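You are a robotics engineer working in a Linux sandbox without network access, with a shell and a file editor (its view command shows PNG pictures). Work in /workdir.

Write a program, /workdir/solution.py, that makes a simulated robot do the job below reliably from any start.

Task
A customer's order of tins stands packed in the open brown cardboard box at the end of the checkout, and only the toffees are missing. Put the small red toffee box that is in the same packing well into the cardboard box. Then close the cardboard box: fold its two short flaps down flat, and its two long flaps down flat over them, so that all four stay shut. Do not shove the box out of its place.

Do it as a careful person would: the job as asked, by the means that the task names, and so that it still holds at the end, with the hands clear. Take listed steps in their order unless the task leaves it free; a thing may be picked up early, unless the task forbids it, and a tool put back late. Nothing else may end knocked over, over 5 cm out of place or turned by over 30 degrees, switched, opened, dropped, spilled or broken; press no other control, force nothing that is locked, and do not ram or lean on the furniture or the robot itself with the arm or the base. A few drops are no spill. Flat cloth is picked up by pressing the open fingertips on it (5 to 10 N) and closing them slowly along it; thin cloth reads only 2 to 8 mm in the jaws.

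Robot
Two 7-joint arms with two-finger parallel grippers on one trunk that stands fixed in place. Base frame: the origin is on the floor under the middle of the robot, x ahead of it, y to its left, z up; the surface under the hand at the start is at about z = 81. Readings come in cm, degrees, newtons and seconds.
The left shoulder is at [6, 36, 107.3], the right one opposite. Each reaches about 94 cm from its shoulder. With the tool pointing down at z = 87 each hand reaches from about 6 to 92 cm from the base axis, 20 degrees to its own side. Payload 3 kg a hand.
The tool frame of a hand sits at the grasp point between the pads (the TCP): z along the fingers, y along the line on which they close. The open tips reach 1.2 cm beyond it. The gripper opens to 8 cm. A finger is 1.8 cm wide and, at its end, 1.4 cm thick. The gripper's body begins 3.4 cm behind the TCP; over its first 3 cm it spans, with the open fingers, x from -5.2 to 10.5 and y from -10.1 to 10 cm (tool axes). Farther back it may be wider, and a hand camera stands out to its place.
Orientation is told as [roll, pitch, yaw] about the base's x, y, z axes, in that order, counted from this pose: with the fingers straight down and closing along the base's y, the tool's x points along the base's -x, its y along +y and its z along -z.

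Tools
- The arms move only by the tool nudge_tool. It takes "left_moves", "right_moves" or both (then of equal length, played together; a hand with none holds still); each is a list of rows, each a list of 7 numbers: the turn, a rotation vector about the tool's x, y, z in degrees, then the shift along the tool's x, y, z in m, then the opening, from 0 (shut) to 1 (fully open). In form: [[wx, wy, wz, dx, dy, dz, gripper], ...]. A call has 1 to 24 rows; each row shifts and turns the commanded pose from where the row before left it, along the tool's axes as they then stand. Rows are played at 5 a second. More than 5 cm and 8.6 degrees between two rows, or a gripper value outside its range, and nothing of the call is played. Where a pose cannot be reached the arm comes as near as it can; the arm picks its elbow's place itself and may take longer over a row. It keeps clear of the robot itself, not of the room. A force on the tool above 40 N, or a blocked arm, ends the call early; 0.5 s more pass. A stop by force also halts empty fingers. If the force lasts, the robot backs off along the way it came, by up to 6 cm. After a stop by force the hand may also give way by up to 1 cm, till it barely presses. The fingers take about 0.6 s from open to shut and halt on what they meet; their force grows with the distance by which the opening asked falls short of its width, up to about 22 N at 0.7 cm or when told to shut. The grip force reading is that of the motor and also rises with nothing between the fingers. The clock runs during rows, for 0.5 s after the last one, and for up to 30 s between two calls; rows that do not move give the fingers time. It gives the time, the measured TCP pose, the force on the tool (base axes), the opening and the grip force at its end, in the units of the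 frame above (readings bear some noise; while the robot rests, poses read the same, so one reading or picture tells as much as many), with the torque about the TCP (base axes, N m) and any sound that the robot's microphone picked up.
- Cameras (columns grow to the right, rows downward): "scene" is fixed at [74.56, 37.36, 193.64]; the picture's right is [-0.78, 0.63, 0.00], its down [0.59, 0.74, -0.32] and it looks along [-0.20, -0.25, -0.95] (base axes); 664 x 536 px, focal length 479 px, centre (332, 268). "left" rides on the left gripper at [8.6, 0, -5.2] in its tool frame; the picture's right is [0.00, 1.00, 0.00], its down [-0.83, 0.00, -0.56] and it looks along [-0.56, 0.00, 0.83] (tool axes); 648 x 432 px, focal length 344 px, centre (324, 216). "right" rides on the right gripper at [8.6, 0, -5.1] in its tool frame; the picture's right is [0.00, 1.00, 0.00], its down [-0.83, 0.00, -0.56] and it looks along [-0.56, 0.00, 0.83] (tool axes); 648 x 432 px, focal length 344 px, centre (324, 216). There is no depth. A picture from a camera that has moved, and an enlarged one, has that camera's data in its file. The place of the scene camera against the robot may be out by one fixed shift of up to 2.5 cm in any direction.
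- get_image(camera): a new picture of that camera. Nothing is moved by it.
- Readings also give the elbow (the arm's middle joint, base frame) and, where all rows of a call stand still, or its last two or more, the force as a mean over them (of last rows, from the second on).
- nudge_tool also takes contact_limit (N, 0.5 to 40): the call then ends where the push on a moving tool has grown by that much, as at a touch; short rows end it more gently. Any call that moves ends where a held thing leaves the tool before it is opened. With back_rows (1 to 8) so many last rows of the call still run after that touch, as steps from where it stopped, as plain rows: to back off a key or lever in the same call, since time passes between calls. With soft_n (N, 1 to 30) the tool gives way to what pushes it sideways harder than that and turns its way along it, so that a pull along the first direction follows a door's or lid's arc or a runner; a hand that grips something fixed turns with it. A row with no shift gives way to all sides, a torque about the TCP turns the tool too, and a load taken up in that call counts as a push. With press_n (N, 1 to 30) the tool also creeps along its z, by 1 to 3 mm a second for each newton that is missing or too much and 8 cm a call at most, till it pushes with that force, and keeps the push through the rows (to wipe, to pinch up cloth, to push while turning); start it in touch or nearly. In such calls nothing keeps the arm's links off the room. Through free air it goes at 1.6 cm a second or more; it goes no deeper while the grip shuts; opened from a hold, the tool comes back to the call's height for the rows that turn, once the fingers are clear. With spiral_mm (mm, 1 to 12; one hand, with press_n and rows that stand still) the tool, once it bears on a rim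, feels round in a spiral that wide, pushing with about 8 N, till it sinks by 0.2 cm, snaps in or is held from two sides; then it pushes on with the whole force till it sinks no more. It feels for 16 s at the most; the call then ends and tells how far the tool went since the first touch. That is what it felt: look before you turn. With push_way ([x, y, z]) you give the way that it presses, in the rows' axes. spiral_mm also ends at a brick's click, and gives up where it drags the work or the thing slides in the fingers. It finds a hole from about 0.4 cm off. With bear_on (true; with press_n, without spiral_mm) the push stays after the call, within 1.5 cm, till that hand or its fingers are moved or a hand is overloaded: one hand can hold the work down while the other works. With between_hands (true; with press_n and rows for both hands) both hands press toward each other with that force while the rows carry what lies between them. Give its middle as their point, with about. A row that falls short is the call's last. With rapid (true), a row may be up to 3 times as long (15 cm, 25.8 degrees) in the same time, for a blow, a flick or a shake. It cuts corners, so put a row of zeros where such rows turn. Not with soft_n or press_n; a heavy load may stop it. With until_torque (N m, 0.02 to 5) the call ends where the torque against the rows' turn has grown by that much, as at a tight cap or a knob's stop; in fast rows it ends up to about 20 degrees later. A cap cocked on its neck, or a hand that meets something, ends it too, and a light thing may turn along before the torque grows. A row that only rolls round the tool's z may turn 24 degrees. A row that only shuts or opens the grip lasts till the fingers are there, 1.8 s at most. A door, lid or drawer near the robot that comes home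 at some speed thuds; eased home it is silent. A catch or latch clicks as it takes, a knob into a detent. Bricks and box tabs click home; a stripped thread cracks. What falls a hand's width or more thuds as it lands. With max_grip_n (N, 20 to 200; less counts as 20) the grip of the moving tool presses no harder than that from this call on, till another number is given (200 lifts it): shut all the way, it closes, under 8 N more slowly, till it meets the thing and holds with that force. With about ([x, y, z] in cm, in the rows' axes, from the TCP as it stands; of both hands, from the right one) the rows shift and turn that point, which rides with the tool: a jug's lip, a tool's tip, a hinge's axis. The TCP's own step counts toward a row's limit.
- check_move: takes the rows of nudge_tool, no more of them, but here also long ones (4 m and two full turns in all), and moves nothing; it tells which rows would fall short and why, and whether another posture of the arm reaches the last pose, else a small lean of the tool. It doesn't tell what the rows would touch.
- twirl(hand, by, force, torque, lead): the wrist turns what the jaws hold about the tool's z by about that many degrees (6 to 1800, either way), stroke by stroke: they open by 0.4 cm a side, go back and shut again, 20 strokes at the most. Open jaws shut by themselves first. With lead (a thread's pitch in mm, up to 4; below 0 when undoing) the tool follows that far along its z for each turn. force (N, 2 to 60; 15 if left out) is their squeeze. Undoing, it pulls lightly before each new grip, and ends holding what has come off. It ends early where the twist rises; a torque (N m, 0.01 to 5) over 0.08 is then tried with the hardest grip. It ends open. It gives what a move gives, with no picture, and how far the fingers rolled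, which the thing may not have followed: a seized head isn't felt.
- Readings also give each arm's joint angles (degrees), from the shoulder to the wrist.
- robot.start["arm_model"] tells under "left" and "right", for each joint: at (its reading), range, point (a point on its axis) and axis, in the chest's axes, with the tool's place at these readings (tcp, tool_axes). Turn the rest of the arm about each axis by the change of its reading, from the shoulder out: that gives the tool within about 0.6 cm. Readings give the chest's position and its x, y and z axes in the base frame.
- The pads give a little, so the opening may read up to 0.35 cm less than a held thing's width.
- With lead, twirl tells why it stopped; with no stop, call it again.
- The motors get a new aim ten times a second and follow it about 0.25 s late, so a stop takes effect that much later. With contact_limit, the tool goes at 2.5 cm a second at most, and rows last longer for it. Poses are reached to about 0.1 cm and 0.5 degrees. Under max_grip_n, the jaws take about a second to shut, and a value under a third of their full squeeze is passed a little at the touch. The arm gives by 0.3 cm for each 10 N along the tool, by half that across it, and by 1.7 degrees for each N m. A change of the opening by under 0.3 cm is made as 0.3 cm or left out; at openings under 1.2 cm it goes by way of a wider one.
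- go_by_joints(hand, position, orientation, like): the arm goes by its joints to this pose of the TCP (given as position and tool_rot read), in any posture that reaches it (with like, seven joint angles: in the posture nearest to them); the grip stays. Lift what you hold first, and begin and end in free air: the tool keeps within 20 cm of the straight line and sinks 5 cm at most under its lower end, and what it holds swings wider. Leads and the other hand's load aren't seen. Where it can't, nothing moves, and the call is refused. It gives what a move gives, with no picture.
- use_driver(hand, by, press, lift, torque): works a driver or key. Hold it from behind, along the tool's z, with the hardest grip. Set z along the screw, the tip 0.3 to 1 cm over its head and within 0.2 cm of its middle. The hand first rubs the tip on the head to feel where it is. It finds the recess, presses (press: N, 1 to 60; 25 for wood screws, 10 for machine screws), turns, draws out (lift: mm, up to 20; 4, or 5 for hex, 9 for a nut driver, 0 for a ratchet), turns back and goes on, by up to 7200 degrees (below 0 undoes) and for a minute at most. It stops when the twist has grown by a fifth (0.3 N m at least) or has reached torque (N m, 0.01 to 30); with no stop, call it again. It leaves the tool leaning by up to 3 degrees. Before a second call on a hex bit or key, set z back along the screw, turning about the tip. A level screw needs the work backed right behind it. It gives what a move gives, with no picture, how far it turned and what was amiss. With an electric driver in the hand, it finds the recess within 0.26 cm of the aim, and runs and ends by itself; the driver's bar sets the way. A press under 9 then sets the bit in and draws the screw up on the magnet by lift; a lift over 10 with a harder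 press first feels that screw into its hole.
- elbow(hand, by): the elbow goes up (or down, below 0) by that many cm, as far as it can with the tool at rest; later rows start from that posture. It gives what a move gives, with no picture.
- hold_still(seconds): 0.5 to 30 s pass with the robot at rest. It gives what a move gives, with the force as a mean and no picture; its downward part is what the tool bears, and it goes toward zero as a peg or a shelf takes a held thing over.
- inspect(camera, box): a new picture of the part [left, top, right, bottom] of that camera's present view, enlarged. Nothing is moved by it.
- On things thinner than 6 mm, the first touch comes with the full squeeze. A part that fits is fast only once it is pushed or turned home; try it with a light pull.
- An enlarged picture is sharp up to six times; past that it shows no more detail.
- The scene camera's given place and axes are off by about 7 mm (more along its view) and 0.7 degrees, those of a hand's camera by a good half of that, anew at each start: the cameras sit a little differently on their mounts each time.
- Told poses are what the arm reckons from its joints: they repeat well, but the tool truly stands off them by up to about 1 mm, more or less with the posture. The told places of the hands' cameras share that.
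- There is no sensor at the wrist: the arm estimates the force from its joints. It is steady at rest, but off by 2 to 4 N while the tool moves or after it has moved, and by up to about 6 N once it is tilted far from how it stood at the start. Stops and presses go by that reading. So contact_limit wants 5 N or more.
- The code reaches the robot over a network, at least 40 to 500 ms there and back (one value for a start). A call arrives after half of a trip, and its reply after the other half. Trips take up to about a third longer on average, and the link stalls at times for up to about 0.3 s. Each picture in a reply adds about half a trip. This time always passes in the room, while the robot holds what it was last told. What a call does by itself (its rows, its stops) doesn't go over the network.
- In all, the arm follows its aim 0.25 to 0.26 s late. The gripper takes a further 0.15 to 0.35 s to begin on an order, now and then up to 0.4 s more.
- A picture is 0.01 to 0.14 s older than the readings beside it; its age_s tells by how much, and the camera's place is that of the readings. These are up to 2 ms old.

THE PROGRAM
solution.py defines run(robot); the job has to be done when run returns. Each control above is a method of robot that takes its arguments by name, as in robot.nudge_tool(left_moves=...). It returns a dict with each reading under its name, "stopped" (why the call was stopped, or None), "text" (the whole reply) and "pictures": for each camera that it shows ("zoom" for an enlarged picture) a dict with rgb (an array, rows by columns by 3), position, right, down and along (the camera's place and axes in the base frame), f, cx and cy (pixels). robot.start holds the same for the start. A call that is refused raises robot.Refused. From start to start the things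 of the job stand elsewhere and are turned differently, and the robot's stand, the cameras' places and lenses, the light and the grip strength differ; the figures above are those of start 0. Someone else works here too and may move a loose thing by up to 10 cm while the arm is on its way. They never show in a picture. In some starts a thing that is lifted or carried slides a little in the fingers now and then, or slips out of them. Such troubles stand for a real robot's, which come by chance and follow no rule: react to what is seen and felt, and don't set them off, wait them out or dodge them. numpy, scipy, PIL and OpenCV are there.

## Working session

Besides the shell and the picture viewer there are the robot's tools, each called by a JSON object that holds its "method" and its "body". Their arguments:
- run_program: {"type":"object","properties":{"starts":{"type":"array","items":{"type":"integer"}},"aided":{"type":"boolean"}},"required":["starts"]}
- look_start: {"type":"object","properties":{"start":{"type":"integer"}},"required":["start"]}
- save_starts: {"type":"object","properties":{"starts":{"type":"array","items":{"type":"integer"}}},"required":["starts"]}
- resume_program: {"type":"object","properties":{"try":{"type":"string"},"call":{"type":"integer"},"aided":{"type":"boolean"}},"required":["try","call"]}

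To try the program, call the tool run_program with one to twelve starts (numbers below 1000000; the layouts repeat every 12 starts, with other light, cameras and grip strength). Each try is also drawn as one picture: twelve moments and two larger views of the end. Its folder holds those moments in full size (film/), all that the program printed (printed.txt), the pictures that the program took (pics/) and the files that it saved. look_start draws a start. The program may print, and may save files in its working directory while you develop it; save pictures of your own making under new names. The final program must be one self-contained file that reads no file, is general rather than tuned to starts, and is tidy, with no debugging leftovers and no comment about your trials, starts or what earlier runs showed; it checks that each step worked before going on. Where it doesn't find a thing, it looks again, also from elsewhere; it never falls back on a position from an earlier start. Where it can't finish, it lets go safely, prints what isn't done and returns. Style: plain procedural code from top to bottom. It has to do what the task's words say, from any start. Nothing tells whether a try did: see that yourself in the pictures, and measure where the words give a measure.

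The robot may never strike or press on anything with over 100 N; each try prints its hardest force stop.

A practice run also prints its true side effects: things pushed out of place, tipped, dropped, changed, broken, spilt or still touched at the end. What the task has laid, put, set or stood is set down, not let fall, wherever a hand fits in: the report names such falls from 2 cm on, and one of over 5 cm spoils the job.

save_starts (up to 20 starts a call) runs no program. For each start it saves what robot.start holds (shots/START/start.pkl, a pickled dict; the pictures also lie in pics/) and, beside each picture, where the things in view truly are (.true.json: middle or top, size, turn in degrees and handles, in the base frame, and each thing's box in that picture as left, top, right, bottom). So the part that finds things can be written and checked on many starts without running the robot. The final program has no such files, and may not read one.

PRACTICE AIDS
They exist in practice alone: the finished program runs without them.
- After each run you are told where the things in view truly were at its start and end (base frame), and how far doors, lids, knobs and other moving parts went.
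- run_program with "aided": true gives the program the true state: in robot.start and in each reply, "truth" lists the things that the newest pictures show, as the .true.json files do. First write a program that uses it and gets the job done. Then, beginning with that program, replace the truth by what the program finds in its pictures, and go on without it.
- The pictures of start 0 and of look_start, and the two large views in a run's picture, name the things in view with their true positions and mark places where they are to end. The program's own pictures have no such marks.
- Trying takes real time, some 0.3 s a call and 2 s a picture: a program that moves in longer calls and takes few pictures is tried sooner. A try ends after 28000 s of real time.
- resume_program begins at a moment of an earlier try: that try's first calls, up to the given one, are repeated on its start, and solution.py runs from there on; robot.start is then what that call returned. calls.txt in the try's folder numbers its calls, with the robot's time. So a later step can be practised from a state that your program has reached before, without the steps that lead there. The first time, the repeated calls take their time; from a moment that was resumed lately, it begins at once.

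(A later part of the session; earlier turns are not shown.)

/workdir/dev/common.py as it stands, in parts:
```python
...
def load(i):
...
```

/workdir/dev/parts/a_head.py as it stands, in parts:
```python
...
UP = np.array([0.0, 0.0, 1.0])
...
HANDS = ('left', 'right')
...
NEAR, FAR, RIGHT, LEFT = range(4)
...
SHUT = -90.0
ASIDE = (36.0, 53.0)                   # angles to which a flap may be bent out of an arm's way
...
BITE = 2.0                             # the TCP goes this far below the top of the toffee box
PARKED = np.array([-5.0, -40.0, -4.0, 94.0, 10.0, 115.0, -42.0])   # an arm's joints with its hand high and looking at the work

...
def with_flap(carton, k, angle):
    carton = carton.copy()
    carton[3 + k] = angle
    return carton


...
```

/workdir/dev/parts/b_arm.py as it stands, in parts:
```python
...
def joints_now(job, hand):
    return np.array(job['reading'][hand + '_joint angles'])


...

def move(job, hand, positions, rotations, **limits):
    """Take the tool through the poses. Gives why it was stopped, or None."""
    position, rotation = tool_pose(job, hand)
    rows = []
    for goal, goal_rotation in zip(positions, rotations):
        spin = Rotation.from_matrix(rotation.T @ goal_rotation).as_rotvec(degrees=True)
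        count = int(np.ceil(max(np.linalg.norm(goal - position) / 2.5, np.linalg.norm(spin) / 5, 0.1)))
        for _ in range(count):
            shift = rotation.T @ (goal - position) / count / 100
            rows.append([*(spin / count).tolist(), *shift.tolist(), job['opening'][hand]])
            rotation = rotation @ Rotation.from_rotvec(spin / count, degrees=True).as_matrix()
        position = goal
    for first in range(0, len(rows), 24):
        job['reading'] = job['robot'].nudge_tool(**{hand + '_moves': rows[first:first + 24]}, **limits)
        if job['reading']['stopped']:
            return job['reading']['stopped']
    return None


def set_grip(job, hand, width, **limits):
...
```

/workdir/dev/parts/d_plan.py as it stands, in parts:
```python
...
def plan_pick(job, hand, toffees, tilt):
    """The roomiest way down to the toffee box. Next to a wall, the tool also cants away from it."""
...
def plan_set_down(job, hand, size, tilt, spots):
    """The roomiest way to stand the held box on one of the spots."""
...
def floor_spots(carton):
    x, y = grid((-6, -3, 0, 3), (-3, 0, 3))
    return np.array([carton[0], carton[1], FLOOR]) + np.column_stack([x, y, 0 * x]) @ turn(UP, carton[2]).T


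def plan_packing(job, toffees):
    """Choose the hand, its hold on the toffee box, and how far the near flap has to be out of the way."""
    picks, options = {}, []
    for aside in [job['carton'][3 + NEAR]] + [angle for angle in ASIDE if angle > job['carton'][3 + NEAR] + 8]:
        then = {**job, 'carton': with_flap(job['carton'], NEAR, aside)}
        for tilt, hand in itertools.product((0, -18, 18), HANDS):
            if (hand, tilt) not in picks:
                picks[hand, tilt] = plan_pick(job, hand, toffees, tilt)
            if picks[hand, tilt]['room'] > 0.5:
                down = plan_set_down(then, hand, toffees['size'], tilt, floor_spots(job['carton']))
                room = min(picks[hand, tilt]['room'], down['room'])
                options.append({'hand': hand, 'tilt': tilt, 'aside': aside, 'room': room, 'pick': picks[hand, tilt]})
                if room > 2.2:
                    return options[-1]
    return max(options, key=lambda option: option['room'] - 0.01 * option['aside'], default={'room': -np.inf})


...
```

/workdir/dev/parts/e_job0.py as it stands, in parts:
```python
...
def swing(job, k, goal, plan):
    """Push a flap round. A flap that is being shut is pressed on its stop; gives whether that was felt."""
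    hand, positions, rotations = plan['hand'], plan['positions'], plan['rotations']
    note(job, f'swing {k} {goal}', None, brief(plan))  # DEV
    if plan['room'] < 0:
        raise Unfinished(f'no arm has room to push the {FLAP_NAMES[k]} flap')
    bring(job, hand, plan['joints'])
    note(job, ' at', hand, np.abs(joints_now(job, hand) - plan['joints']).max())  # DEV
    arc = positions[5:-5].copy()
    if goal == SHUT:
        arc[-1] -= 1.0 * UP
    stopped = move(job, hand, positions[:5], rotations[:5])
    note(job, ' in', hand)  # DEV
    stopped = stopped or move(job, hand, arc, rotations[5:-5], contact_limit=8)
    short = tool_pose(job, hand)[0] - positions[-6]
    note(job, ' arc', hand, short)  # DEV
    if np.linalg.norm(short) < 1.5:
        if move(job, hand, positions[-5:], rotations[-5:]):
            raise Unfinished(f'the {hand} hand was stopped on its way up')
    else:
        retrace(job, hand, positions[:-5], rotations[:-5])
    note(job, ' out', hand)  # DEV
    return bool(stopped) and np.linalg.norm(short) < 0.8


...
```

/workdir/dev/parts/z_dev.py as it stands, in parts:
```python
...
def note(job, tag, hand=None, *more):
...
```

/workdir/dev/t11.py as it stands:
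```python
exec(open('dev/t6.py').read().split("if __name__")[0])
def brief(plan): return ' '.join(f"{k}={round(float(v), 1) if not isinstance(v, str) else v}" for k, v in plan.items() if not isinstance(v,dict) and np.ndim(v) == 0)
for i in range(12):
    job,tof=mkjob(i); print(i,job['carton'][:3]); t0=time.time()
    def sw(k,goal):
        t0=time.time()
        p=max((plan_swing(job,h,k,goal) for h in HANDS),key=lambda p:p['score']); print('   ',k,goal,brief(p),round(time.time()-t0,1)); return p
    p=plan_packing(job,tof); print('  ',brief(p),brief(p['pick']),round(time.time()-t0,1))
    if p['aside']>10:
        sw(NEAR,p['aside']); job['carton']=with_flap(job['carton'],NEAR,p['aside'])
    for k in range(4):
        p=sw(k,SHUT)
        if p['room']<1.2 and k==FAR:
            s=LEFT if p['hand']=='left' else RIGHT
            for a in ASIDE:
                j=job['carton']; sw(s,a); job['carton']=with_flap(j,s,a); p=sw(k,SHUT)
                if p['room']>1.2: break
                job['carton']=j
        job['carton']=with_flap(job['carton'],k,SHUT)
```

View /workdir/runs/008_start9/film.png

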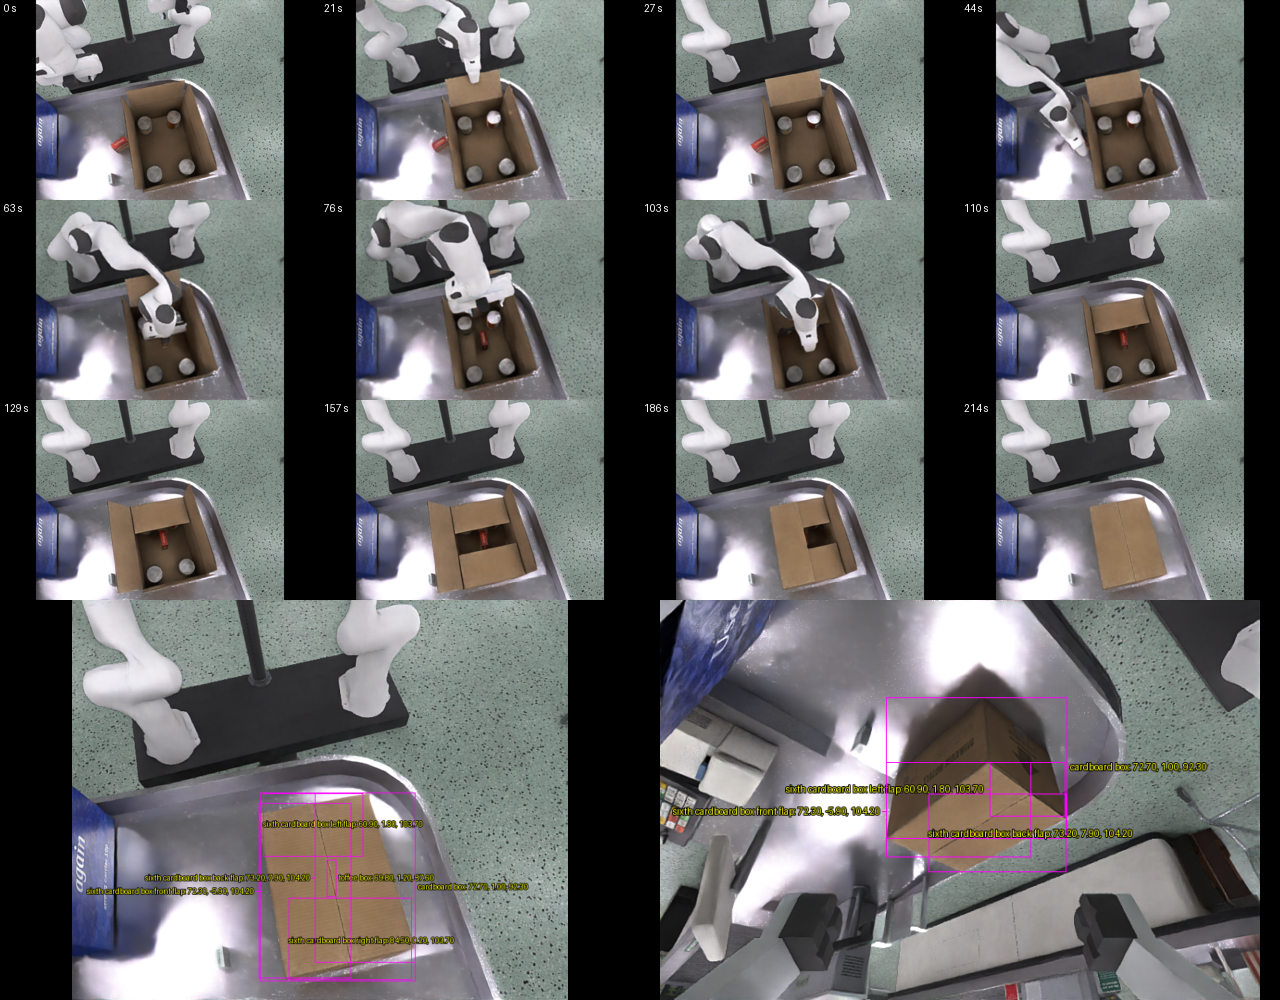

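```bash
cd /workdir; grep -n -i "go_by" runs/008_start9/calls.txt | cut -c1-330 | sed -n 10,24p; python - <<'EOF'
import pickle,numpy as np,cv2
ims=[]
for s in (1,8):
  for n in ('01_survey','02_survey' if s==1 else '06_survey'):
    k=pickle.load(open(f'runs/008_start{s}/keep_{n}.pkl','rb'))
    P=k['pictures']; row=np.zeros((536,664+648*2,3),np.uint8)
    row[:P['scene']['rgb'].shape[0],:P['scene']['rgb'].shape[1]]=P['scene']['rgb']; row[:432,664:664+648]=P['left']['rgb']; row[:432,664+648:]=P['right']['rgb']
    ims.append(row)
cv2.imwrite('dev/a.png',cv2.resize(np.vstack(ims)[...,::-1],None,fx=0.75,fy=0.75,interpolation=cv2.INTER_AREA))
EOF
```

```text
41:41 109.4 s go_by_joints
45:45 114.8 s go_by_joints
49:49 128.9 s go_by_joints
53:53 132.7 s go_by_joints
54:54 135.3 s go_by_joints
58:58 156.4 s go_by_joints
62:62 161.6 s go_by_joints
66:66 185.5 s go_by_joints
70:70 190.2 s go_by_joints
74:74 210.0 s go_by_joints
```

View /workdir/dev/a.png

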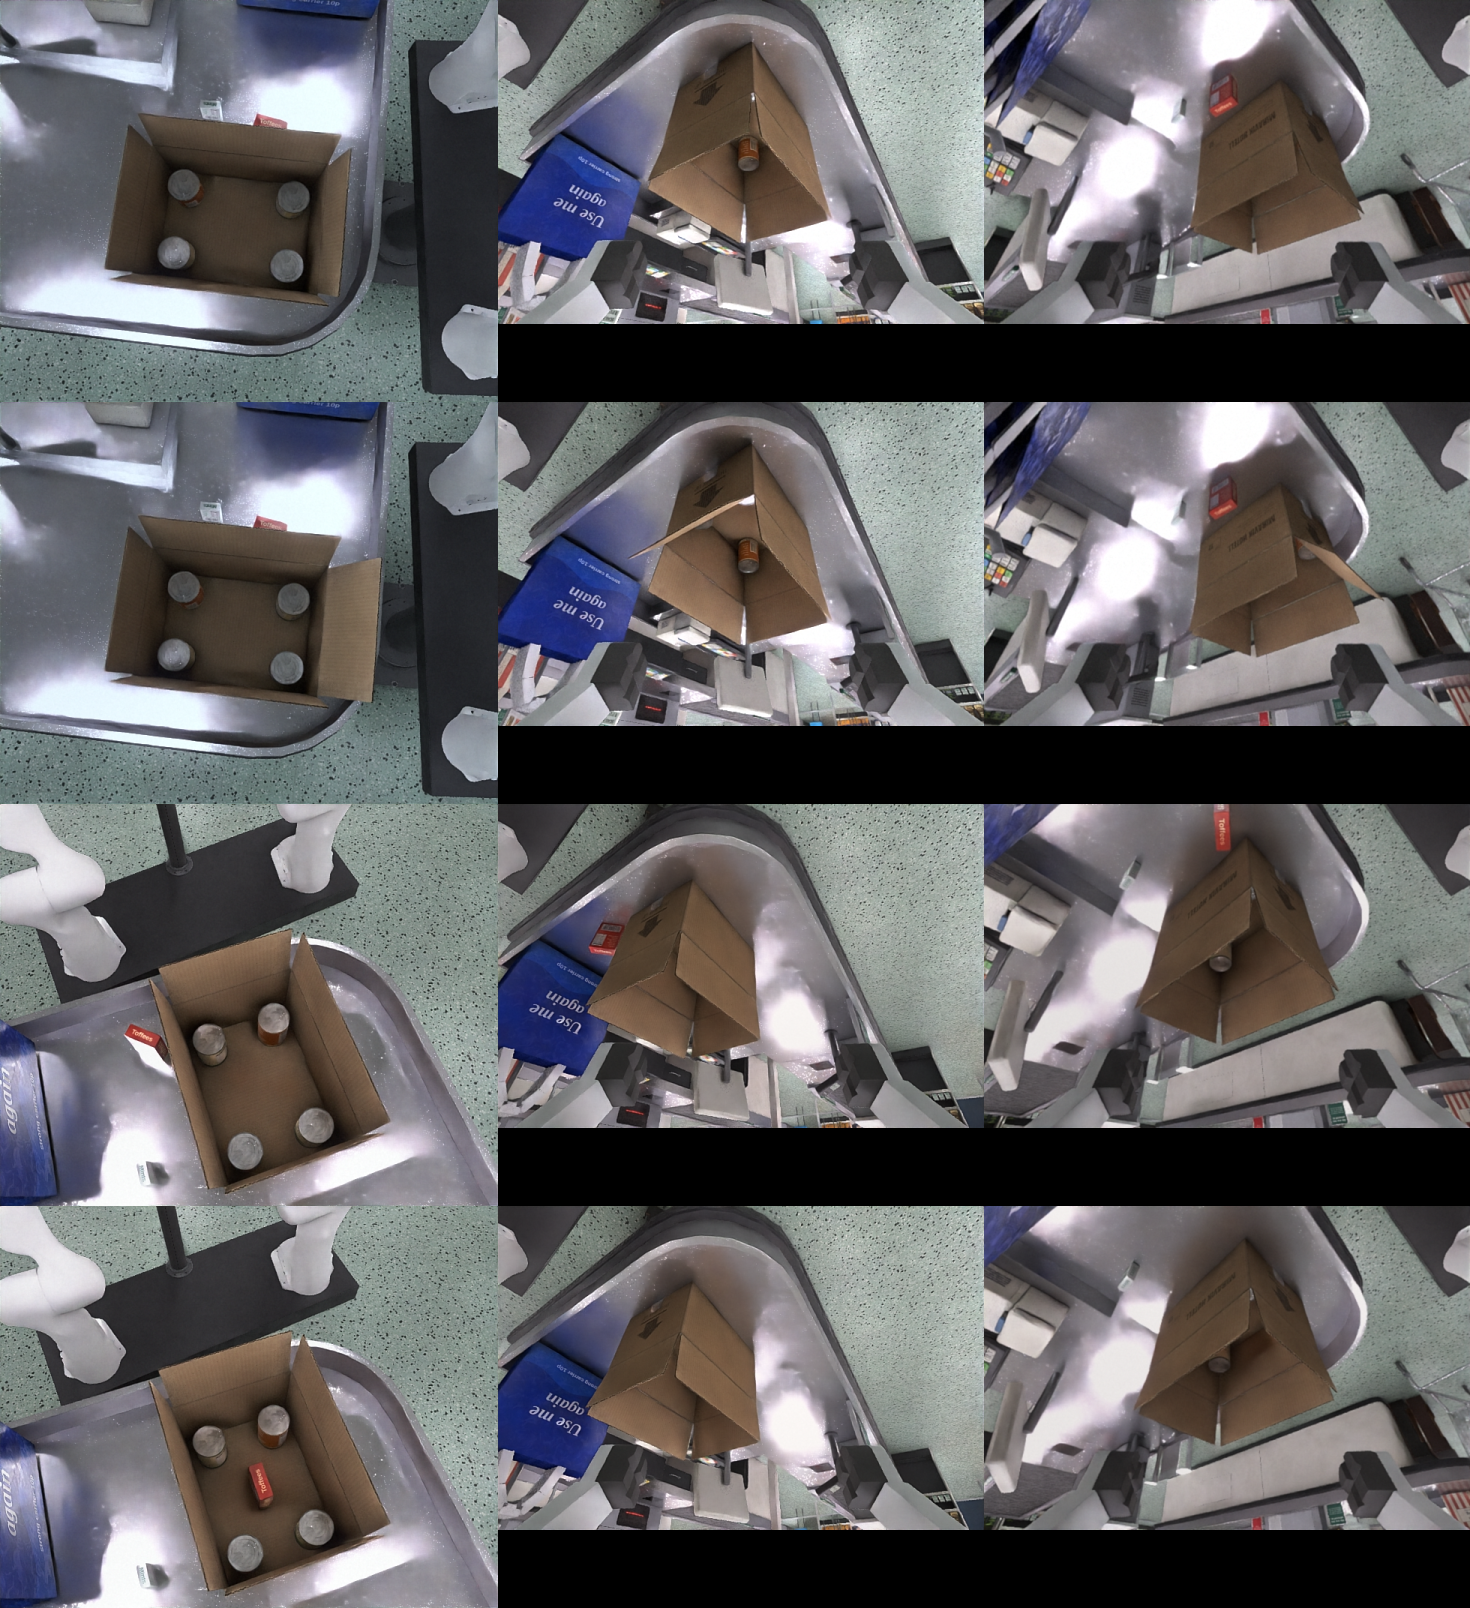

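```bash
cd /workdir/dev/parts; python - <<'EOF'
s=open('a_head.py').read()
s=s.replace("10.0, 115.0, -42.0","10.0, 111.0, -42.0")
open('a_head.py','w').write(s)
s=open('b_arm.py').read()
s=s.replace('def move(job, hand, positions, rotations, **limits):\n    """Take the tool through the poses. Gives why it was stopped, or None."""','def move(job, hand, positions, rotations, step=3.0, **limits):\n    """Take the tool through the poses in rows no longer than the step. Gives why it was stopped, or None."""')
s=s.replace("np.linalg.norm(goal - position) / 2.5, np.linalg.norm(spin) / 5, 0.1","np.linalg.norm(goal - position) / step, np.linalg.norm(spin) / 6, 0.1")
s=s.replace("    return job['reading']['stopped']\n\n\ndef travel","    if np.abs(joints_now(job, hand) - joints).max() > 10: note(job, ' posture', hand, joints, joints_now(job, hand))  # DEV\n    return job['reading']['stopped']\n\n\ndef travel")
open('b_arm.py','w').write(s)
s=open('d_plan.py').read()
old=s[s.index("    picks, options = {}, []"):s.index("    return max(options, key=lambda option")]
new='''    options = []
    for aside in [job['carton'][3 + NEAR]] + [angle for angle in ASIDE if angle > job['carton'][3 + NEAR] + 8]:
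        then = {**job, 'carton': with_flap(job['carton'], NEAR, aside)}
        for tilt, hand in itertools.product((0, -18, 18), HANDS):
            pick = plan_pick(then, hand, toffees, tilt)
            if pick['room'] > 0.5:
                down = plan_set_down(then, hand, toffees['size'], tilt, floor_spots(job['carton']))
                room = min(pick['room'], down['room'])
                options.append({'hand': hand, 'tilt': tilt, 'aside': aside, 'room': room, 'pick': pick,
                                'score': min(room, 3) - 0.03 * abs(pick['cant']) - 0.01 * aside})
                if room > 2.2 and not pick['cant']:
                    return options[-1]
        if any(option['room'] > 2.2 for option in options):
            break
'''
s=s.replace(old,new).replace("key=lambda option: option['room'] - 0.01 * option['aside']","key=lambda option: option['score']")
open('d_plan.py','w').write(s)
s=open('e_job0.py').read()
old=s[s.index("    arc = positions[5:-5].copy()"):s.index("    short = tool_pose")]
new='''    stopped = move(job, hand, positions[:5], rotations[:5])
    note(job, ' in', hand)  # DEV
    if goal == SHUT:
        stopped = (stopped or move(job, hand, positions[5:-6], rotations[5:-6], contact_limit=8)
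                   or move(job, hand, [positions[-6], positions[-6] - UP], [rotations[-6]] * 2, step=0.2, contact_limit=7))
    else:
        stopped = stopped or move(job, hand, positions[5:-5], rotations[5:-5], contact_limit=8)
'''
s=s.replace(old,new)
open('e_job0.py','w').write(s)
EOF
cat a_head.py b_arm.py c_truth.py d_plan.py e_job0.py z_dev.py > ../../solution.py; cd /workdir; python -c "import solution"; python dev/t11.py | grep -E '^[0-9]|tilt'
```

```text
0 [66.1 27.3  2.1]
   hand=left tilt=-18.0 aside=7.0 room=2.5 score=2.4 score=2.4 room=2.8 cant=0.0 swivel=-60.0 1.7
1 [67.4  9.1 -5.1]
   hand=left tilt=-18.0 aside=36.0 room=2.5 score=1.7 score=1.7 room=2.5 cant=15.0 swivel=-60.0 8.4
2 [65.7 14.3 -5.2]
   hand=left tilt=-18.0 aside=7.0 room=2.4 score=2.3 score=3.0 room=6.3 cant=0.0 swivel=-60.0 2.1
3 [67.6 16.7  4.9]
   hand=left tilt=18.0 aside=7.0 room=2.5 score=2.4 score=3.2 room=6.4 cant=0.0 swivel=0.0 3.0
4 [70.9 18.1 -4.1]
   hand=left tilt=0.0 aside=36.0 room=3.0 score=2.6 score=3.0 room=4.6 cant=0.0 swivel=-30.0 3.9
5 [70.4  6.6 -6.7]
   hand=left tilt=-18.0 aside=36.0 room=3.0 score=2.6 score=2.7 room=4.0 cant=0.0 swivel=-60.0 5.3
6 [64.   1.6 -1.4]
   hand=right tilt=0.0 aside=36.0 room=3.0 score=2.6 score=3.1 room=7.6 cant=0.0 swivel=0.0 5.0
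7 [64.3 -4.4 -4. ]
   hand=right tilt=0.0 aside=36.0 room=3.0 score=2.6 score=3.0 room=6.4 cant=0.0 swivel=-30.0 5.5
8 [ 63.7 -10.2  -6.7]
   hand=right tilt=-18.0 aside=7.0 room=2.5 score=2.4 score=3.2 room=4.7 cant=0.0 swivel=0.0 2.9
9 [72.7  1.  -4. ]
   hand=right tilt=-18.0 aside=53.0 room=2.2 score=1.7 score=2.9 room=4.6 cant=0.0 swivel=60.0 5.9
10 [68.6 16.6 -2.8]
   hand=left tilt=0.0 aside=36.0 room=3.0 score=2.6 score=3.2 room=4.3 cant=0.0 swivel=0.0 4.4
11 [67.5 23.   3.8]
   hand=left tilt=18.0 aside=7.0 room=2.7 score=2.6 score=3.3 room=6.0 cant=0.0 swivel=0.0 3.1
```

{"method": "run_program", "body": {"starts": [36,37,38,39,40,41,42,43,44,45,46,47], "aided": true}}

```text
start 36: the program ran to its end; ended at 156 s after 63 calls; force stops 0; side effects: none; picture: runs/009_start36/film.png
truly, at the start (base frame, cm): toffee box middle [62.0, 2.0, 87.0], turned 153.0 degrees; cardboard box middle [66.1, 27.3, 92.3], turned 2.0 degrees; sixth cardboard box right flap middle [85.4, 28.0, 110.6], turned to 5.0 degrees (shut -90.0, open 60.0); sixth cardboard box left flap middle [46.6, 26.6, 110.5], turned to 7.0 degrees (shut -90.0, open 60.0); sixth cardboard box front flap middle [66.7, 12.9, 111.0], turned to 6.0 degrees (shut -90.0, open 60.0); sixth cardboard box back flap middle [65.6, 41.5, 111.0], turned to 4.0 degrees (shut -90.0, open 60.0)
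truly, at the end (base frame, cm): toffee box middle [66.1, 27.2, 87.6], turned -178.0 degrees; cardboard box middle [66.1, 27.3, 92.3], turned 2.0 degrees; sixth cardboard box right flap middle [78.0, 27.8, 103.7], turned to -90.0 degrees (shut -90.0, open 60.0); sixth cardboard box left flap middle [54.3, 26.9, 103.7], turned to -90.0 degrees (shut -90.0, open 60.0); sixth cardboard box front flap middle [66.4, 20.4, 104.2], turned to -90.0 degrees (shut -90.0, open 60.0); sixth cardboard box back flap middle [65.9, 34.2, 104.2], turned to -90.0 degrees (shut -90.0, open 60.0)
truly, parts that move: sixth cardboard box right flap turns from -90 (shut) to 60 (open) degrees: 5 at the start, -90 to 5 on the way, -90 at the end; sixth cardboard box left flap turns from -90 (shut) to 60 (open) degrees: 7 at the start, -90 to 7 on the way, -90 at the end; sixth cardboard box front flap turns from -90 (shut) to 60 (open) degrees: 6 at the start, -90 to 6.1 on the way, -90 at the end; sixth cardboard box back flap turns from -90 (shut) to 60 (open) degrees: 4 at the start, -90 to 4.1 on the way, -90 at the end
2.4 -1.3 -1. ] w3.15 T[63.4, -2.6, 129.6] y154.0 t28
[30]  travel l [ 62.   -1.6 133.1] F[-2.4 -1.3 -1. ] w3.15 2 4.0
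[35]  carried l [ 66.1  27.2 132.9] F[-2.3  0.9 -0.4] w3.15 T[66.9, 27.1, 129.0] y-177.0 t14 0.351935696874051
[39]  in l [66.2 27.3 94.7] F[-3.1  0.7 -0.1] w3.15 T[66.1, 27.3, 90.7] y-178.0 t0
[41]  set l [66.2 27.2 91.6] F[-1.2  0.2  0.5] w3.15 T[66.1, 27.2, 87.6] y-178.0 t0 STOP:stopped in row 3 (left hand): the force on the tool changed  [ 0.1 -0.1  0. ]
[48]  out l [ 66.2  27.3 132.8] F[-0.9 -0.6  2.1] w7.99
[52] survey
[52] swing 0 -90.0 hand=left score=2.4 room=2.6 lean=0.0 offset=0.0 roll=90.0 swivel=0.0
[55]  at l [ 47.7  26.6 130. ] F[-2.1  0.3  2.3] w7.99 0.34144120963496505
[57]  in l [ 47.7  26.6 121. ] F[-2.2 -0.8  1. ] w7.99
[71]  arc l [ 63.4  27.2 105.1] F[-0.6 -0.9  3.4] w7.99 | C[ 66.1  27.3   2.1 -90.    5.    6.    4. ] STOP:stopped in row 14 (left hand): the force on the tool changed [-0.   0.  -0.1]
[74]  out l [ 63.3  27.1 130. ] F[-1.5 -0.9  1. ] w7.99
[76] survey
[76] swing 1 -90.0 hand=left score=1.6 room=2.2 lean=14.5 offset=-5.4 roll=-90.0 swivel=0.0
[80]  at l [ 83.4  22.7 130. ] F[-1.7  0.2  1.2] w7.99 2.0963416825687333
[82]  in l [ 83.4  22.8 120. ] F[-1.9  2.3  2.3] w7.99
[96]  arc l [ 69.   22.  105.1] F[-0.9 -0.4  2.5] w7.99 | C[ 66.1  27.3   2.1 -90.  -90.    6.1   4. ] STOP:stopped in row 13 (left hand): the force on the tool changed heard=thud [-0.  -0.  -0.1]
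[99]  out l [ 69.   22.1 129.9] F[-0.7  1.2  1. ] w7.99
[102] survey
[102] swing 2 -90.0 hand=right score=1.9 room=2.6 lean=0.0 offset=-11.2 roll=90.0 swivel=0.0
[106]  at r [ 55.3  13.7 130. ] F[-0.8 -1.1  0. ] w7.99 2.3993195015179336
[108]  in r [ 55.4  13.6 121.5] F[-1.2  0.1  0. ] w7.99
[122]  arc r [ 54.7  28.9 106.3] F[-0.2 -1.6  0.8] w7.99 | C[ 66.1  27.3   2.1 -90.  -90.  -90.    4.1] STOP:stopped in row 13 (right hand): the force on the tool change heard=thud [ 0.1 -0.   0.1]
[124]  out r [ 54.7  28.9 129.9] F[ 0.2  0.9 -1.1] w7.99
[128] survey
[128] swing 3 -90.0 hand=left score=2.5 room=2.8 lean=0.0 offset=0.0 roll=-90.0 swivel=0.0
[131]  at l [ 65.7  40.  130. ] F[-1.2  0.3  3. ] w7.99 0.42131996505645475
[133]  in l [ 65.6  40.1 121.6] F[-0.4  2.1  2. ] w7.99
[146]  arc l [ 66.3  25.  105.5] F[ 0.7 -0.5  4.2] w7.99 | C[ 66.1  27.3   2.1 -90.  -90.  -90.  -90. ] STOP:stopped in row 12 (left hand): the force on the tool changed heard=thud [ 0.1  0.  -0.1]
[149]  out l [ 66.1  25.  130. ] F[-1.3  0.7  1.1] w7.99
[152] survey
[155] end

start 37: the program ran to its end; ended at 206 s after 81 calls; force stops 0; side effects: none; picture: runs/009_start37/film.png
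truly, at the start (base frame, cm): toffee box middle [59.4, -15.5, 87.0], turned 165.0 degrees; cardboard box middle [67.4, 9.1, 92.3], turned -5.0 degrees; sixth cardboard box right flap middle [86.6, 7.4, 110.6], turned to 5.0 degrees (shut -90.0, open 60.0); sixth cardboard box left flap middle [47.9, 10.9, 110.5], turned to 7.0 degrees (shut -90.0, open 60.0); sixth cardboard box front flap middle [66.1, -5.2, 111.0], turned to 6.0 degrees (shut -90.0, open 60.0); sixth cardboard box back flap middle [68.7, 23.2, 111.0], turned to 4.0 degrees (shut -90.0, open 60.0)
truly, at the end (base frame, cm): toffee box middle [67.5, 9.3, 87.6], turned -5.0 degrees; cardboard box middle [67.4, 9.1, 92.3], turned -5.0 degrees; sixth cardboard box right flap middle [79.2, 8.1, 103.7], turned to -90.0 degrees (shut -90.0, open 60.0); sixth cardboard box left flap middle [55.6, 10.2, 103.7], turned to -90.0 degrees (shut -90.0, open 60.0); sixth cardboard box front flap middle [66.8, 2.3, 104.2], turned to -90.0 degrees (shut -90.0, open 60.0); sixth cardboard box back flap middle [68.0, 16.0, 104.2], turned to -90.0 degrees (shut -90.0, open 60.0)
truly, parts that move: sixth cardboard box right flap turns from -90 (shut) to 60 (open) degrees: 5 at the start, -90 to 5 on the way, -90 at the end; sixth cardboard box left flap turns from -90 (shut) to 60 (open) degrees: 7 at the start, -90 to 35.8 on the way, -90 at the end; sixth cardboard box front flap turns from -90 (shut) to 60 (open) degrees: 6 at the start, -90 to 6.1 on the way, -90 at the end; sixth cardboard box back flap turns from -90 (shut) to 60 (open) degrees: 4 at the start, -90 to 4.1 on the way, -90 at the end
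]  refused l [ 63.5  -0.7 142.1] F[ 1.  -1.4 -1.8] w3.16 T[64.9, -2.6, 138.8] y-107.0 t36
[67]  refused l [ 63.5  -0.7 142.1] F[ 1.  -1.4 -1.8] w3.16
[73]  carried l [ 67.4   9.1 132.9] F[ 0.2 -0.9 -1.5] w3.16 T[69.1, 8.5, 129.4] y-3.0 t26 1.3577026386649536
[77]  in l [67.2  9.1 94.6] F[ 0.9 -2.   0.4] w3.16 T[67.2, 9.2, 90.6] y-5.0 t1
[79]  set l [67.4  9.2 91.6] F[ 0.8 -1.1  1.1] w3.13 T[67.5, 9.3, 87.6] y-5.0 t1 STOP:stopped in row 2 (left hand): the force on the tool changed  [ 0.   0.1 -0. ]
[86]  out l [ 67.5   9.1 133. ] F[ 0.6 -1.3 -1.2] w8.0
[89] survey
[89] swing 0 -90.0 hand=right score=1.9 room=2.2 lean=17.8 offset=0.0 roll=-90.0 swivel=0.0
[94]  at r [ 41.7  11.4 130. ] F[0.6 0.5 1.7] w8.0 8.433623138936868
[96]  in r [ 41.7  11.3 118.5] F[0.7 1.6 1.9] w8.0
[113]  arc r [ 64.7   9.4 105.1] F[0.7 0.1 1.1] w8.0 | C[ 67.4   9.1  -5.1 -90.    5.    6.    4. ] STOP:stopped in row 13 (right hand): the force on the tool change heard=thud [ 0.  0. -0.]
[116]  out r [ 64.7   9.3 129.9] F[-1.3  0.7  0. ] w8.0
[119] survey
[119] swing 1 -90.0 hand=left score=1.0 room=1.6 lean=27.5 offset=0.0 roll=-90.0 swivel=0.0
[124]  at l [ 84.    7.9 130.1] F[ 0.3 -0.5  0. ] w8.0 2.1349159900058425
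[126]  in l [ 84.    8.  118.8] F[-1.2 -1.8  0.1] w8.0
[141]  arc l [ 70.1   8.8 105.1] F[ 0.3 -1.9  2.3] w8.0 | C[ 67.4   9.1  -5.1 -90.  -90.    6.1   4. ] STOP:stopped in row 12 (left hand): the force on the tool changed heard=thud [ 0.1 -0.1 -0. ]
[144]  out l [ 70.1   8.8 129.9] F[ 1.6 -2.4 -0.8] w8.0
[147] survey
[147] swing 2 -90.0 hand=right score=1.9 room=2.2 lean=0.0 offset=3.7 roll=90.0 swivel=0.0
[152]  at r [ 70.   -4.4 129.9] F[-1.2  1.2  0.9] w8.0 0.7003888038413266
[154]  in r [ 69.8  -4.4 121.5] F[-0.1 -0.2  0.7] w8.0
[168]  arc r [ 71.2  10.9 106.1] F[-0.7  0.2  3.2] w8.0 | C[ 67.4   9.1  -5.1 -90.  -90.  -90.    4.1] STOP:stopped in row 13 (right hand): the force on the tool change [-0.  -0.   0.1]
[171]  out r [ 71.3  10.8 129.9] F[-0.3 -1.   0.3] w8.0
[174] survey
[174] swing 3 -90.0 hand=left score=2.4 room=2.8 lean=0.0 offset=0.0 roll=-90.0 swivel=0.0
[179]  at l [ 68.5  21.8 130. ] F[ 0.9 -1.3  0. ] w8.0 3.4017069206831034
[181]  in l [ 68.5  21.9 121.6] F[ 0.4 -1.5  1.2] w8.0
[195]  arc l [ 67.2   6.9 105.6] F[ 0.9 -0.6  0.9] w8.0 | C[ 67.4   9.1  -5.1 -90.  -90.  -90.  -90. ] STOP:stopped in row 14 (left hand): the force on the tool changed heard=thud [-0.   0.1 -0.1]
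[198]  out l [ 67.3   6.9 130. ] F[ 0.8 -1.2  0.6] w8.0
[201] survey
[206] end

start 38: the program ran to its end; ended at 168 s after 67 calls; force stops 0; side effects: none; picture: runs/009_start38/film.png
truly, at the start (base frame, cm): toffee box middle [60.1, -19.3, 87.0], turned -44.0 degrees; cardboard box middle [65.7, 14.3, 92.3], turned -5.0 degrees; sixth cardboard box right flap middle [84.9, 12.6, 110.6], turned to 5.0 degrees (shut -90.0, open 60.0); sixth cardboard box left flap middle [46.2, 16.1, 110.5], turned to 7.0 degrees (shut -90.0, open 60.0); sixth cardboard box front flap middle [64.4, 0.0, 111.0], turned to 6.0 degrees (shut -90.0, open 60.0); sixth cardboard box back flap middle [67.0, 28.5, 111.0], turned to 4.0 degrees (shut -90.0, open 60.0)
truly, at the end (base frame, cm): cardboard box middle [65.7, 14.3, 92.3], turned -5.0 degrees; sixth cardboard box right flap middle [77.5, 13.3, 103.7], turned to -90.0 degrees (shut -90.0, open 60.0); sixth cardboard box left flap middle [53.9, 15.4, 103.7], turned to -90.0 degrees (shut -90.0, open 60.0); sixth cardboard box front flap middle [65.0, 7.5, 104.2], turned to -90.0 degrees (shut -90.0, open 60.0); sixth cardboard box back flap middle [66.3, 21.2, 104.2], turned to -90.0 degrees (shut -90.0, open 60.0)
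truly, parts that move: sixth cardboard box right flap turns from -90 (shut) to 60 (open) degrees: 5 at the start, -90 to 5 on the way, -90 at the end; sixth cardboard box left flap turns from -90 (shut) to 60 (open) degrees: 7 at the start, -90 to 7 on the way, -90 at the end; sixth cardboard box front flap turns from -90 (shut) to 60 (open) degrees: 6 at the start, -90 to 6.1 on the way, -90 at the end; sixth cardboard box back flap turns from -90 (shut) to 60 (open) degrees: 4 at the start, -90 to 4.1 on the way, -90 at the end

[31]  refused l [ 59.8 -22.9 133. ] F[ 0.6  0.4 -3.6] w3.16
[36]  refused l [ 62.8  -0.7 143.4] F[-0.4 -0.2 -2.2] w3.16 T[64.6, -0.8, 139.9] y-109.0 t27
[40]  carried l [ 65.7  14.3 133.1] F[-1.6  0.   2.1] w3.16 T[67.0, 13.8, 129.4] y176.0 t19 1.8901844412962339
[43]  in l [65.7 14.3 94.5] F[-3.5 -0.8 -0.4] w3.16 T[65.8, 14.2, 90.6] y175.0 t0
[46]  set l [65.7 14.3 91.5] F[-4.2 -1.8  3. ] w3.16 T[65.8, 14.2, 87.6] y175.0 t0 STOP:stopped in row 2 (left hand): the force on the tool changed  [ 0.  -0.  -0.1]
[52]  out l [ 65.6  14.1 132.9] F[ 0.   0.4 -0.9] w8.0
[56] survey
[56] swing 0 -90.0 hand=right score=2.5 room=2.7 lean=0.0 offset=0.0 roll=-90.0 swivel=0.0
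[61]  at r [ 47.3  16.  130. ] F[ 0.4 -0.3  1.3] w8.0 5.392991602155569
[62]  in r [ 47.2  15.9 121. ] F[-0.7 -0.6  0.9] w8.0
[77]  arc r [ 63.   14.5 105.1] F[ 2.5 -0.4  2.1] w8.0 | C[ 65.7  14.3  -5.2 -90.    5.    6.    4. ] STOP:stopped in row 15 (right hand): the force on the tool change [ 0. -0. -0.]
[80]  out r [ 62.9  14.6 130. ] F[ 1.   1.  -0.7] w8.0
[83] survey
[83] swing 1 -90.0 hand=left score=1.5 room=2.0 lean=18.5 offset=0.0 roll=-90.0 swivel=0.0
[88]  at l [ 82.6  13.  130. ] F[-0.3  1.4 -0.5] w8.0 0.8502191940136495
[90]  in l [ 82.6  13.  119.6] F[-1.1  0.7  0.6] w8.0
[105]  arc l [ 68.3  14.  105. ] F[-2.7  0.   1.4] w8.0 | C[ 65.7  14.3  -5.2 -90.  -90.    6.1   4. ] STOP:stopped in row 14 (left hand): the force on the tool changed heard=thud [-0.1 -0.  -0.1]
[108]  out l [ 68.6  14.  129.9] F[-2.1 -0.2  0.2] w8.0
[111] survey
[111] swing 2 -90.0 hand=right score=1.9 room=2.0 lean=0.0 offset=0.0 roll=90.0 swivel=0.0
[116]  at r [ 64.5   1.1 130. ] F[ 2.   0.3 -0.1] w8.0 0.45653271854486377
[118]  in r [ 64.5   1.1 121.5] F[-1.1 -0.1  1.7] w8.0
[132]  arc r [ 65.8  16.4 106.1] F[2.1 0.3 1.6] w7.97 | C[ 65.7  14.3  -5.2 -90.  -90.  -90.    4.1] STOP:stopped in row 13 (right hand): the force on the tool change [-0.  -0.   0.1]
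[135]  out r [ 65.9  16.5 130.1] F[ 0.5 -0.5 -0.1] w8.0
[138] survey
[138] swing 3 -90.0 hand=left score=2.5 room=2.8 lean=0.0 offset=0.0 roll=-90.0 swivel=0.0
[142]  at l [ 66.9  27.  130. ] F[-1.8  0.2  1.1] w8.0 1.9006046337861076
[144]  in l [ 66.8  27.  121.7] F[-2.3 -0.9  2.1] w8.0
[158]  arc l [ 65.5  12.1 105.6] F[-1.7  1.4  3.2] w8.0 | C[ 65.7  14.3  -5.2 -90.  -90.  -90.  -90. ] STOP:stopped in row 13 (left hand): the force on the tool changed heard=thud [-0.   0.  -0.1]
[161]  out l [ 65.4  12.  130. ] F[-0.2 -1.   0.6] w8.0
[164] survey
[168] end

start 39: the program ran to its end; ended at 152 s after 65 calls; force stops 0; side effects: none; picture: runs/009_start39/film.png
truly, at the start (base frame, cm): toffee box middle [54.3, -14.0, 87.0], turned -101.0 degrees; cardboard box middle [67.6, 16.7, 92.3], turned 5.0 degrees; sixth cardboard box right flap middle [86.8, 18.4, 110.6], turned to 5.0 degrees (shut -90.0, open 60.0); sixth cardboard box left flap middle [48.1, 15.0, 110.5], turned to 7.0 degrees (shut -90.0, open 60.0); sixth cardboard box front flap middle [68.8, 2.4, 111.0], turned to 6.0 degrees (shut -90.0, open 60.0); sixth cardboard box back flap middle [66.4, 30.8, 111.0], turned to 4.0 degrees (shut -90.0, open 60.0)
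truly, at the end (base frame, cm): toffee box middle [67.5, 16.7, 87.6], turned 35.0 degrees; cardboard box middle [67.6, 16.7, 92.3], turned 5.0 degrees; sixth cardboard box right flap middle [79.4, 17.7, 103.7], turned to -90.0 degrees (shut -90.0, open 60.0); sixth cardboard box left flap middle [55.8, 15.7, 103.7], turned to -90.0 degrees (shut -90.0, open 60.0); sixth cardboard box front flap middle [68.2, 9.8, 104.2], turned to -90.0 degrees (shut -90.0, open 60.0); sixth cardboard box back flap middle [67.0, 23.6, 104.2], turned to -90.0 degrees (shut -90.0, open 60.0)
truly, parts that move: sixth cardboard box right flap turns from -90 (shut) to 60 (open) degrees: 5 at the start, -90 to 5 on the way, -90 at the end; sixth cardboard box left flap turns from -90 (shut) to 60 (open) degrees: 7 at the start, -90 to 7 on the way, -90 at the end; sixth cardboard box front flap turns from -90 (shut) to 60 (open) degrees: 6 at the start, -90 to 6.1 on the way, -90 at the end; sixth cardboard box back flap turns from -90 (shut) to 60 (open) degrees: 4 at the start, -90 to 4.1 on the way, -90 at the end
9] F[ 1.3  0.7 -0.3] w3.15 T[56.1, -19.2, 129.4] y-105.0 t31
[29]  travel l [ 54.7 -17.6 132.9] F[ 1.3  0.7 -0.3] w3.15 2 4.0
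[29]  refused l [ 54.7 -17.6 132.9] F[ 1.3  0.7 -0.3] w3.15
[35]  carried l [ 67.6  16.7 133. ] F[ 0.5  1.5 -0.9] w3.15 T[68.6, 16.5, 129.1] y36.0 t14 0.30618453440522586
[38]  in l [67.5 16.7 94.6] F[ 0.2  1.1 -1.2] w3.15 T[67.5, 16.8, 90.5] y36.0 t0
[40]  set l [67.5 16.6 91.7] F[1.2 0.4 0.9] w3.15 T[67.5, 16.7, 87.6] y35.0 t0 STOP:stopped in row 3 (left hand): the force on the tool changed  [-0.1 -0.1  0.1]
[46]  out l [ 67.6  16.7 132.9] F[ 0.6 -0.6  1.1] w8.0
[49] survey
[49] swing 0 -90.0 hand=right score=2.4 room=2.5 lean=0.0 offset=0.0 roll=-90.0 swivel=0.0
[52]  at r [ 49.2  15.2 129.9] F[ 0.7 -0.8  0.3] w8.0 3.590072764812812
[54]  in r [ 49.2  15.1 121. ] F[ 0.4 -0.2 -0.4] w8.0
[68]  arc r [ 64.8  16.4 105.5] F[0.  0.8 1.8] w7.98 | C[ 67.6  16.7   4.9 -90.    5.    6.    4. ] STOP:stopped in row 14 (right hand): the force on the tool change heard=thud [ 0.  -0.   0.1]
[70]  out r [ 64.9  16.5 130. ] F[ 0.9  0.  -1.3] w8.0
[74] survey
[74] swing 1 -90.0 hand=left score=1.4 room=2.1 lean=17.5 offset=2.7 roll=90.0 swivel=0.0
[78]  at l [ 84.3  21.1 130.1] F[0.2 0.7 1.1] w8.0 2.5073219171232197
[80]  in l [ 84.3  21.  119.6] F[1.1 2.  1.1] w8.0
[94]  arc l [ 70.2  19.6 105.1] F[-0.4  0.   2.3] w8.0 | C[ 67.6  16.7   4.9 -90.  -90.    6.1   4. ] STOP:stopped in row 14 (left hand): the force on the tool changed [ 0.1 -0.  -0. ]
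[97]  out l [ 70.1  19.6 129.9] F[0.1 1.  0.6] w8.0
[101] survey
[101] swing 2 -90.0 hand=right score=1.7 room=1.9 lean=0.0 offset=-3.7 roll=90.0 swivel=0.0
[104]  at r [ 65.    3.2 130. ] F[ 1.  -1.  -0.1] w8.0 0.6581585004235677
[106]  in r [ 65.    3.2 121.5] F[ 0.2 -0.2 -0.1] w8.0
[120]  arc r [ 63.5  18.4 105.9] F[0.8 0.5 1. ] w7.98 | C[ 67.6  16.7   4.9 -90.  -90.  -90.    4.1] STOP:stopped in row 14 (right hand): the force on the tool change heard=thud [-0.  -0.1  0. ]
[123]  out r [ 63.7  18.6 130. ] F[-0.4 -1.1 -0.5] w8.0
[126] survey
[126] swing 3 -90.0 hand=left score=2.4 room=2.8 lean=0.0 offset=0.0 roll=-90.0 swivel=0.0
[129]  at l [ 66.5  29.4 130. ] F[1.  1.4 0.4] w8.0 2.204660002345949
[130]  in l [ 66.5  29.5 121.7] F[0.4 0.  0.8] w8.0
[144]  arc l [ 67.8  14.4 105.6] F[0.5 0.9 1.5] w8.0 | C[ 67.6  16.7   4.9 -90.  -90.  -90.  -90. ] STOP:stopped in row 13 (left hand): the force on the tool changed [-0.  0. -0.]
[147]  out l [ 67.8  14.4 129.9] F[1.  0.9 0.2] w8.0
[150] survey
[152] end

start 40: the program ran to its end; ended at 176 s after 74 calls; force stops 0; side effects: none; picture: runs/009_start40/film.png
truly, at the start (base frame, cm): toffee box middle [61.4, -20.3, 87.0], turned -179.0 degrees; cardboard box middle [70.9, 18.1, 92.3], turned -4.0 degrees; sixth cardboard box right flap middle [90.1, 16.6, 110.6], turned to 5.0 degrees (shut -90.0, open 60.0); sixth cardboard box left flap middle [51.4, 19.5, 110.5], turned to 7.0 degrees (shut -90.0, open 60.0); sixth cardboard box front flap middle [69.8, 3.7, 111.0], turned to 6.0 degrees (shut -90.0, open 60.0); sixth cardboard box back flap middle [71.9, 32.2, 111.0], turned to 4.0 degrees (shut -90.0, open 60.0)
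truly, at the end (base frame, cm): cardboard box middle [70.9, 18.1, 92.3], turned -4.0 degrees; sixth cardboard box right flap middle [82.7, 17.2, 103.7], turned to -90.0 degrees (shut -90.0, open 60.0); sixth cardboard box left flap middle [59.1, 18.9, 103.7], turned to -90.0 degrees (shut -90.0, open 60.0); sixth cardboard box front flap middle [70.4, 11.2, 104.2], turned to -90.0 degrees (shut -90.0, open 60.0); sixth cardboard box back flap middle [71.4, 24.9, 104.2], turned to -90.0 degrees (shut -90.0, open 60.0)
truly, parts that move: sixth cardboard box right flap turns from -90 (shut) to 60 (open) degrees: 5 at the start, -90 to 5 on the way, -90 at the end; sixth cardboard box left flap turns from -90 (shut) to 60 (open) degrees: 7 at the start, -90 to 36 on the way, -90 at the end; sixth cardboard box front flap turns from -90 (shut) to 60 (open) degrees: 6 at the start, -90 to 6.1 on the way, -90 at the end; sixth cardboard box back flap turns from -90 (shut) to 60 (open) degrees: 4 at the start, -90 to 4.1 on the way, -90 at the end
F[ 1.8 -0.8  2.1] w3.15
[50]  lifted l [ 61.3 -23.9 132.9] F[-0.2  0.2 -3.7] w3.15 T[63.0, -25.8, 129.8] y-172.0 t40
[50]  refused l [ 61.3 -23.9 132.9] F[-0.2  0.2 -3.7] w3.15
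[54]  carried l [ 70.9  18.  133.1] F[ 1.9  0.5 -2.6] w3.15 T[71.5, 17.8, 129.1] y146.0 t10 0.9963295206403352
[58]  in l [70.8 18.2 94.3] F[ 0.3  0.6 -1.9] w3.15 T[70.8, 18.2, 90.3] y146.0 t0
[60]  set l [70.9 18.1 91.6] F[ 0.4 -0.3  1.4] w3.15 T[70.8, 18.2, 87.6] y146.0 t0 STOP:stopped in row 2 (left hand): the force on the tool changed  [-0.  0.  0.]
[67]  out l [ 71.   18.1 133.1] F[0.9 1.  0.9] w8.0
[70] survey
[70] swing 0 -90.0 hand=left score=1.8 room=2.2 lean=18.0 offset=0.0 roll=90.0 swivel=0.0
[72]  at l [ 45.1  20.  130. ] F[1.2 1.4 2.2] w8.0 0.18140308987273102
[74]  in l [ 45.1  20.  118.5] F[ 1.2 -1.4  1. ] w8.0
[91]  arc l [ 68.2  18.3 105.1] F[ 1.  -0.9  1.3] w8.0 | C[ 70.9  18.1  -4.1 -90.    5.    6.    4. ] STOP:stopped in row 13 (left hand): the force on the tool changed heard=thud [ 0.  0. -0.]
[93]  out l [ 68.2  18.4 130. ] F[ 1.6 -0.6 -0.4] w8.0
[96] survey
[96] swing 1 -90.0 hand=left score=0.9 room=1.6 lean=30.0 offset=0.0 roll=-90.0 swivel=0.0
[100]  at l [ 87.4  17.1 130. ] F[0.3 1.7 2.4] w8.0 3.26829756395402
[102]  in l [ 87.4  17.2 118.5] F[ 1.6 -0.1 -1.1] w8.0
[116]  arc l [ 73.6  17.9 105.1] F[1.9 0.5 2.7] w8.0 | C[ 70.9  18.1  -4.1 -90.  -90.    6.1   4. ] STOP:stopped in row 13 (left hand): the force on the tool changed heard=thud [ 0. -0. -0.]
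[118]  out l [ 73.7  18.  130. ] F[ 1.8  0.4 -1.1] w8.0
[121] survey
[121] swing 2 -90.0 hand=right score=2.0 room=2.4 lean=0.0 offset=-7.5 roll=90.0 swivel=0.0
[126]  at r [ 62.5   5.4 130.1] F[-1.  -1.8 -0.9] w8.0 1.6039455060077996
[128]  in r [ 62.5   5.4 121.5] F[ 0.2 -0.8  0.1] w8.0
[141]  arc r [ 63.4  20.7 106.3] F[-0.1 -0.7  3.7] w7.98 | C[ 70.9  18.1  -4.1 -90.  -90.  -90.    4.1] STOP:stopped in row 13 (right hand): the force on the tool change [-0.  -0.1  0.1]
[144]  out r [ 63.4  20.8 129.9] F[-2.8 -1.3 -0.9] w8.0
[148] survey
[148] swing 3 -90.0 hand=left score=2.5 room=2.8 lean=0.0 offset=0.0 roll=-90.0 swivel=0.0
[151]  at l [ 71.8  30.8 130.1] F[1.5 0.  1. ] w8.0 0.7048080916196
[153]  in l [ 71.9  30.9 121.5] F[ 0.3 -0.3  1.1] w8.0
[167]  arc l [ 70.8  15.8 105.6] F[1.5 0.6 0.7] w8.0 | C[ 70.9  18.1  -4.1 -90.  -90.  -90.  -90. ] STOP:stopped in row 14 (left hand): the force on the tool changed [ 0.1 -0.  -0. ]
[170]  out l [ 70.7  15.9 130. ] F[ 2.1 -0.9  0.4] w8.0
[172] survey
[176] end

start 41: the program ran to its end; ended at 178 s after 73 calls; force stops 0; side effects: none; picture: runs/009_start41/film.png
truly, at the start (base frame, cm): toffee box middle [48.0, -13.0, 87.0], turned -112.0 degrees; cardboard box middle [70.4, 6.6, 92.3], turned -7.0 degrees; sixth cardboard box right flap middle [89.5, 4.3, 110.6], turned to 5.0 degrees (shut -90.0, open 60.0); sixth cardboard box left flap middle [51.0, 8.9, 110.5], turned to 7.0 degrees (shut -90.0, open 60.0); sixth cardboard box front flap middle [68.7, -7.7, 111.0], turned to 6.0 degrees (shut -90.0, open 60.0); sixth cardboard box back flap middle [72.0, 20.7, 111.0], turned to 4.0 degrees (shut -90.0, open 60.0)
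truly, at the end (base frame, cm): cardboard box middle [70.4, 6.6, 92.3], turned -7.0 degrees; sixth cardboard box right flap middle [82.2, 5.2, 103.7], turned to -90.0 degrees (shut -90.0, open 60.0); sixth cardboard box left flap middle [58.6, 8.0, 103.7], turned to -90.0 degrees (shut -90.0, open 60.0); sixth cardboard box front flap middle [69.6, -0.3, 104.2], turned to -90.0 degrees (shut -90.0, open 60.0); sixth cardboard box back flap middle [71.2, 13.4, 104.2], turned to -90.0 degrees (shut -90.0, open 60.0)
truly, parts that move: sixth cardboard box right flap turns from -90 (shut) to 60 (open) degrees: 5 at the start, -90 to 5 on the way, -90 at the end; sixth cardboard box left flap turns from -90 (shut) to 60 (open) degrees: 7 at the start, -90 to 35.9 on the way, -90 at the end; sixth cardboard box front flap turns from -90 (shut) to 60 (open) degrees: 6 at the start, -90 to 6.1 on the way, -90 at the end; sixth cardboard box back flap turns from -90 (shut) to 60 (open) degrees: 4 at the start, -90 to 4.1 on the way, -90 at the end
4] w3.14 T[47.8, -17.3, 129.1] y-113.0 t17
[48]  travel l [ 47.1 -16.4 133. ] F[-2.   1.2 -1.4] w3.14 2 4.0
[54]  carried l [ 70.    3.6 133.1] F[-2.4 -0.6 -0.6] w3.14 T[70.8, 3.2, 129.1] y83.0 t12 4.112801712513725
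[58]  in l [69.9  3.7 94.6] F[ 0.7  0.2 -0.9] w3.14 T[70.0, 3.6, 90.5] y83.0 t0
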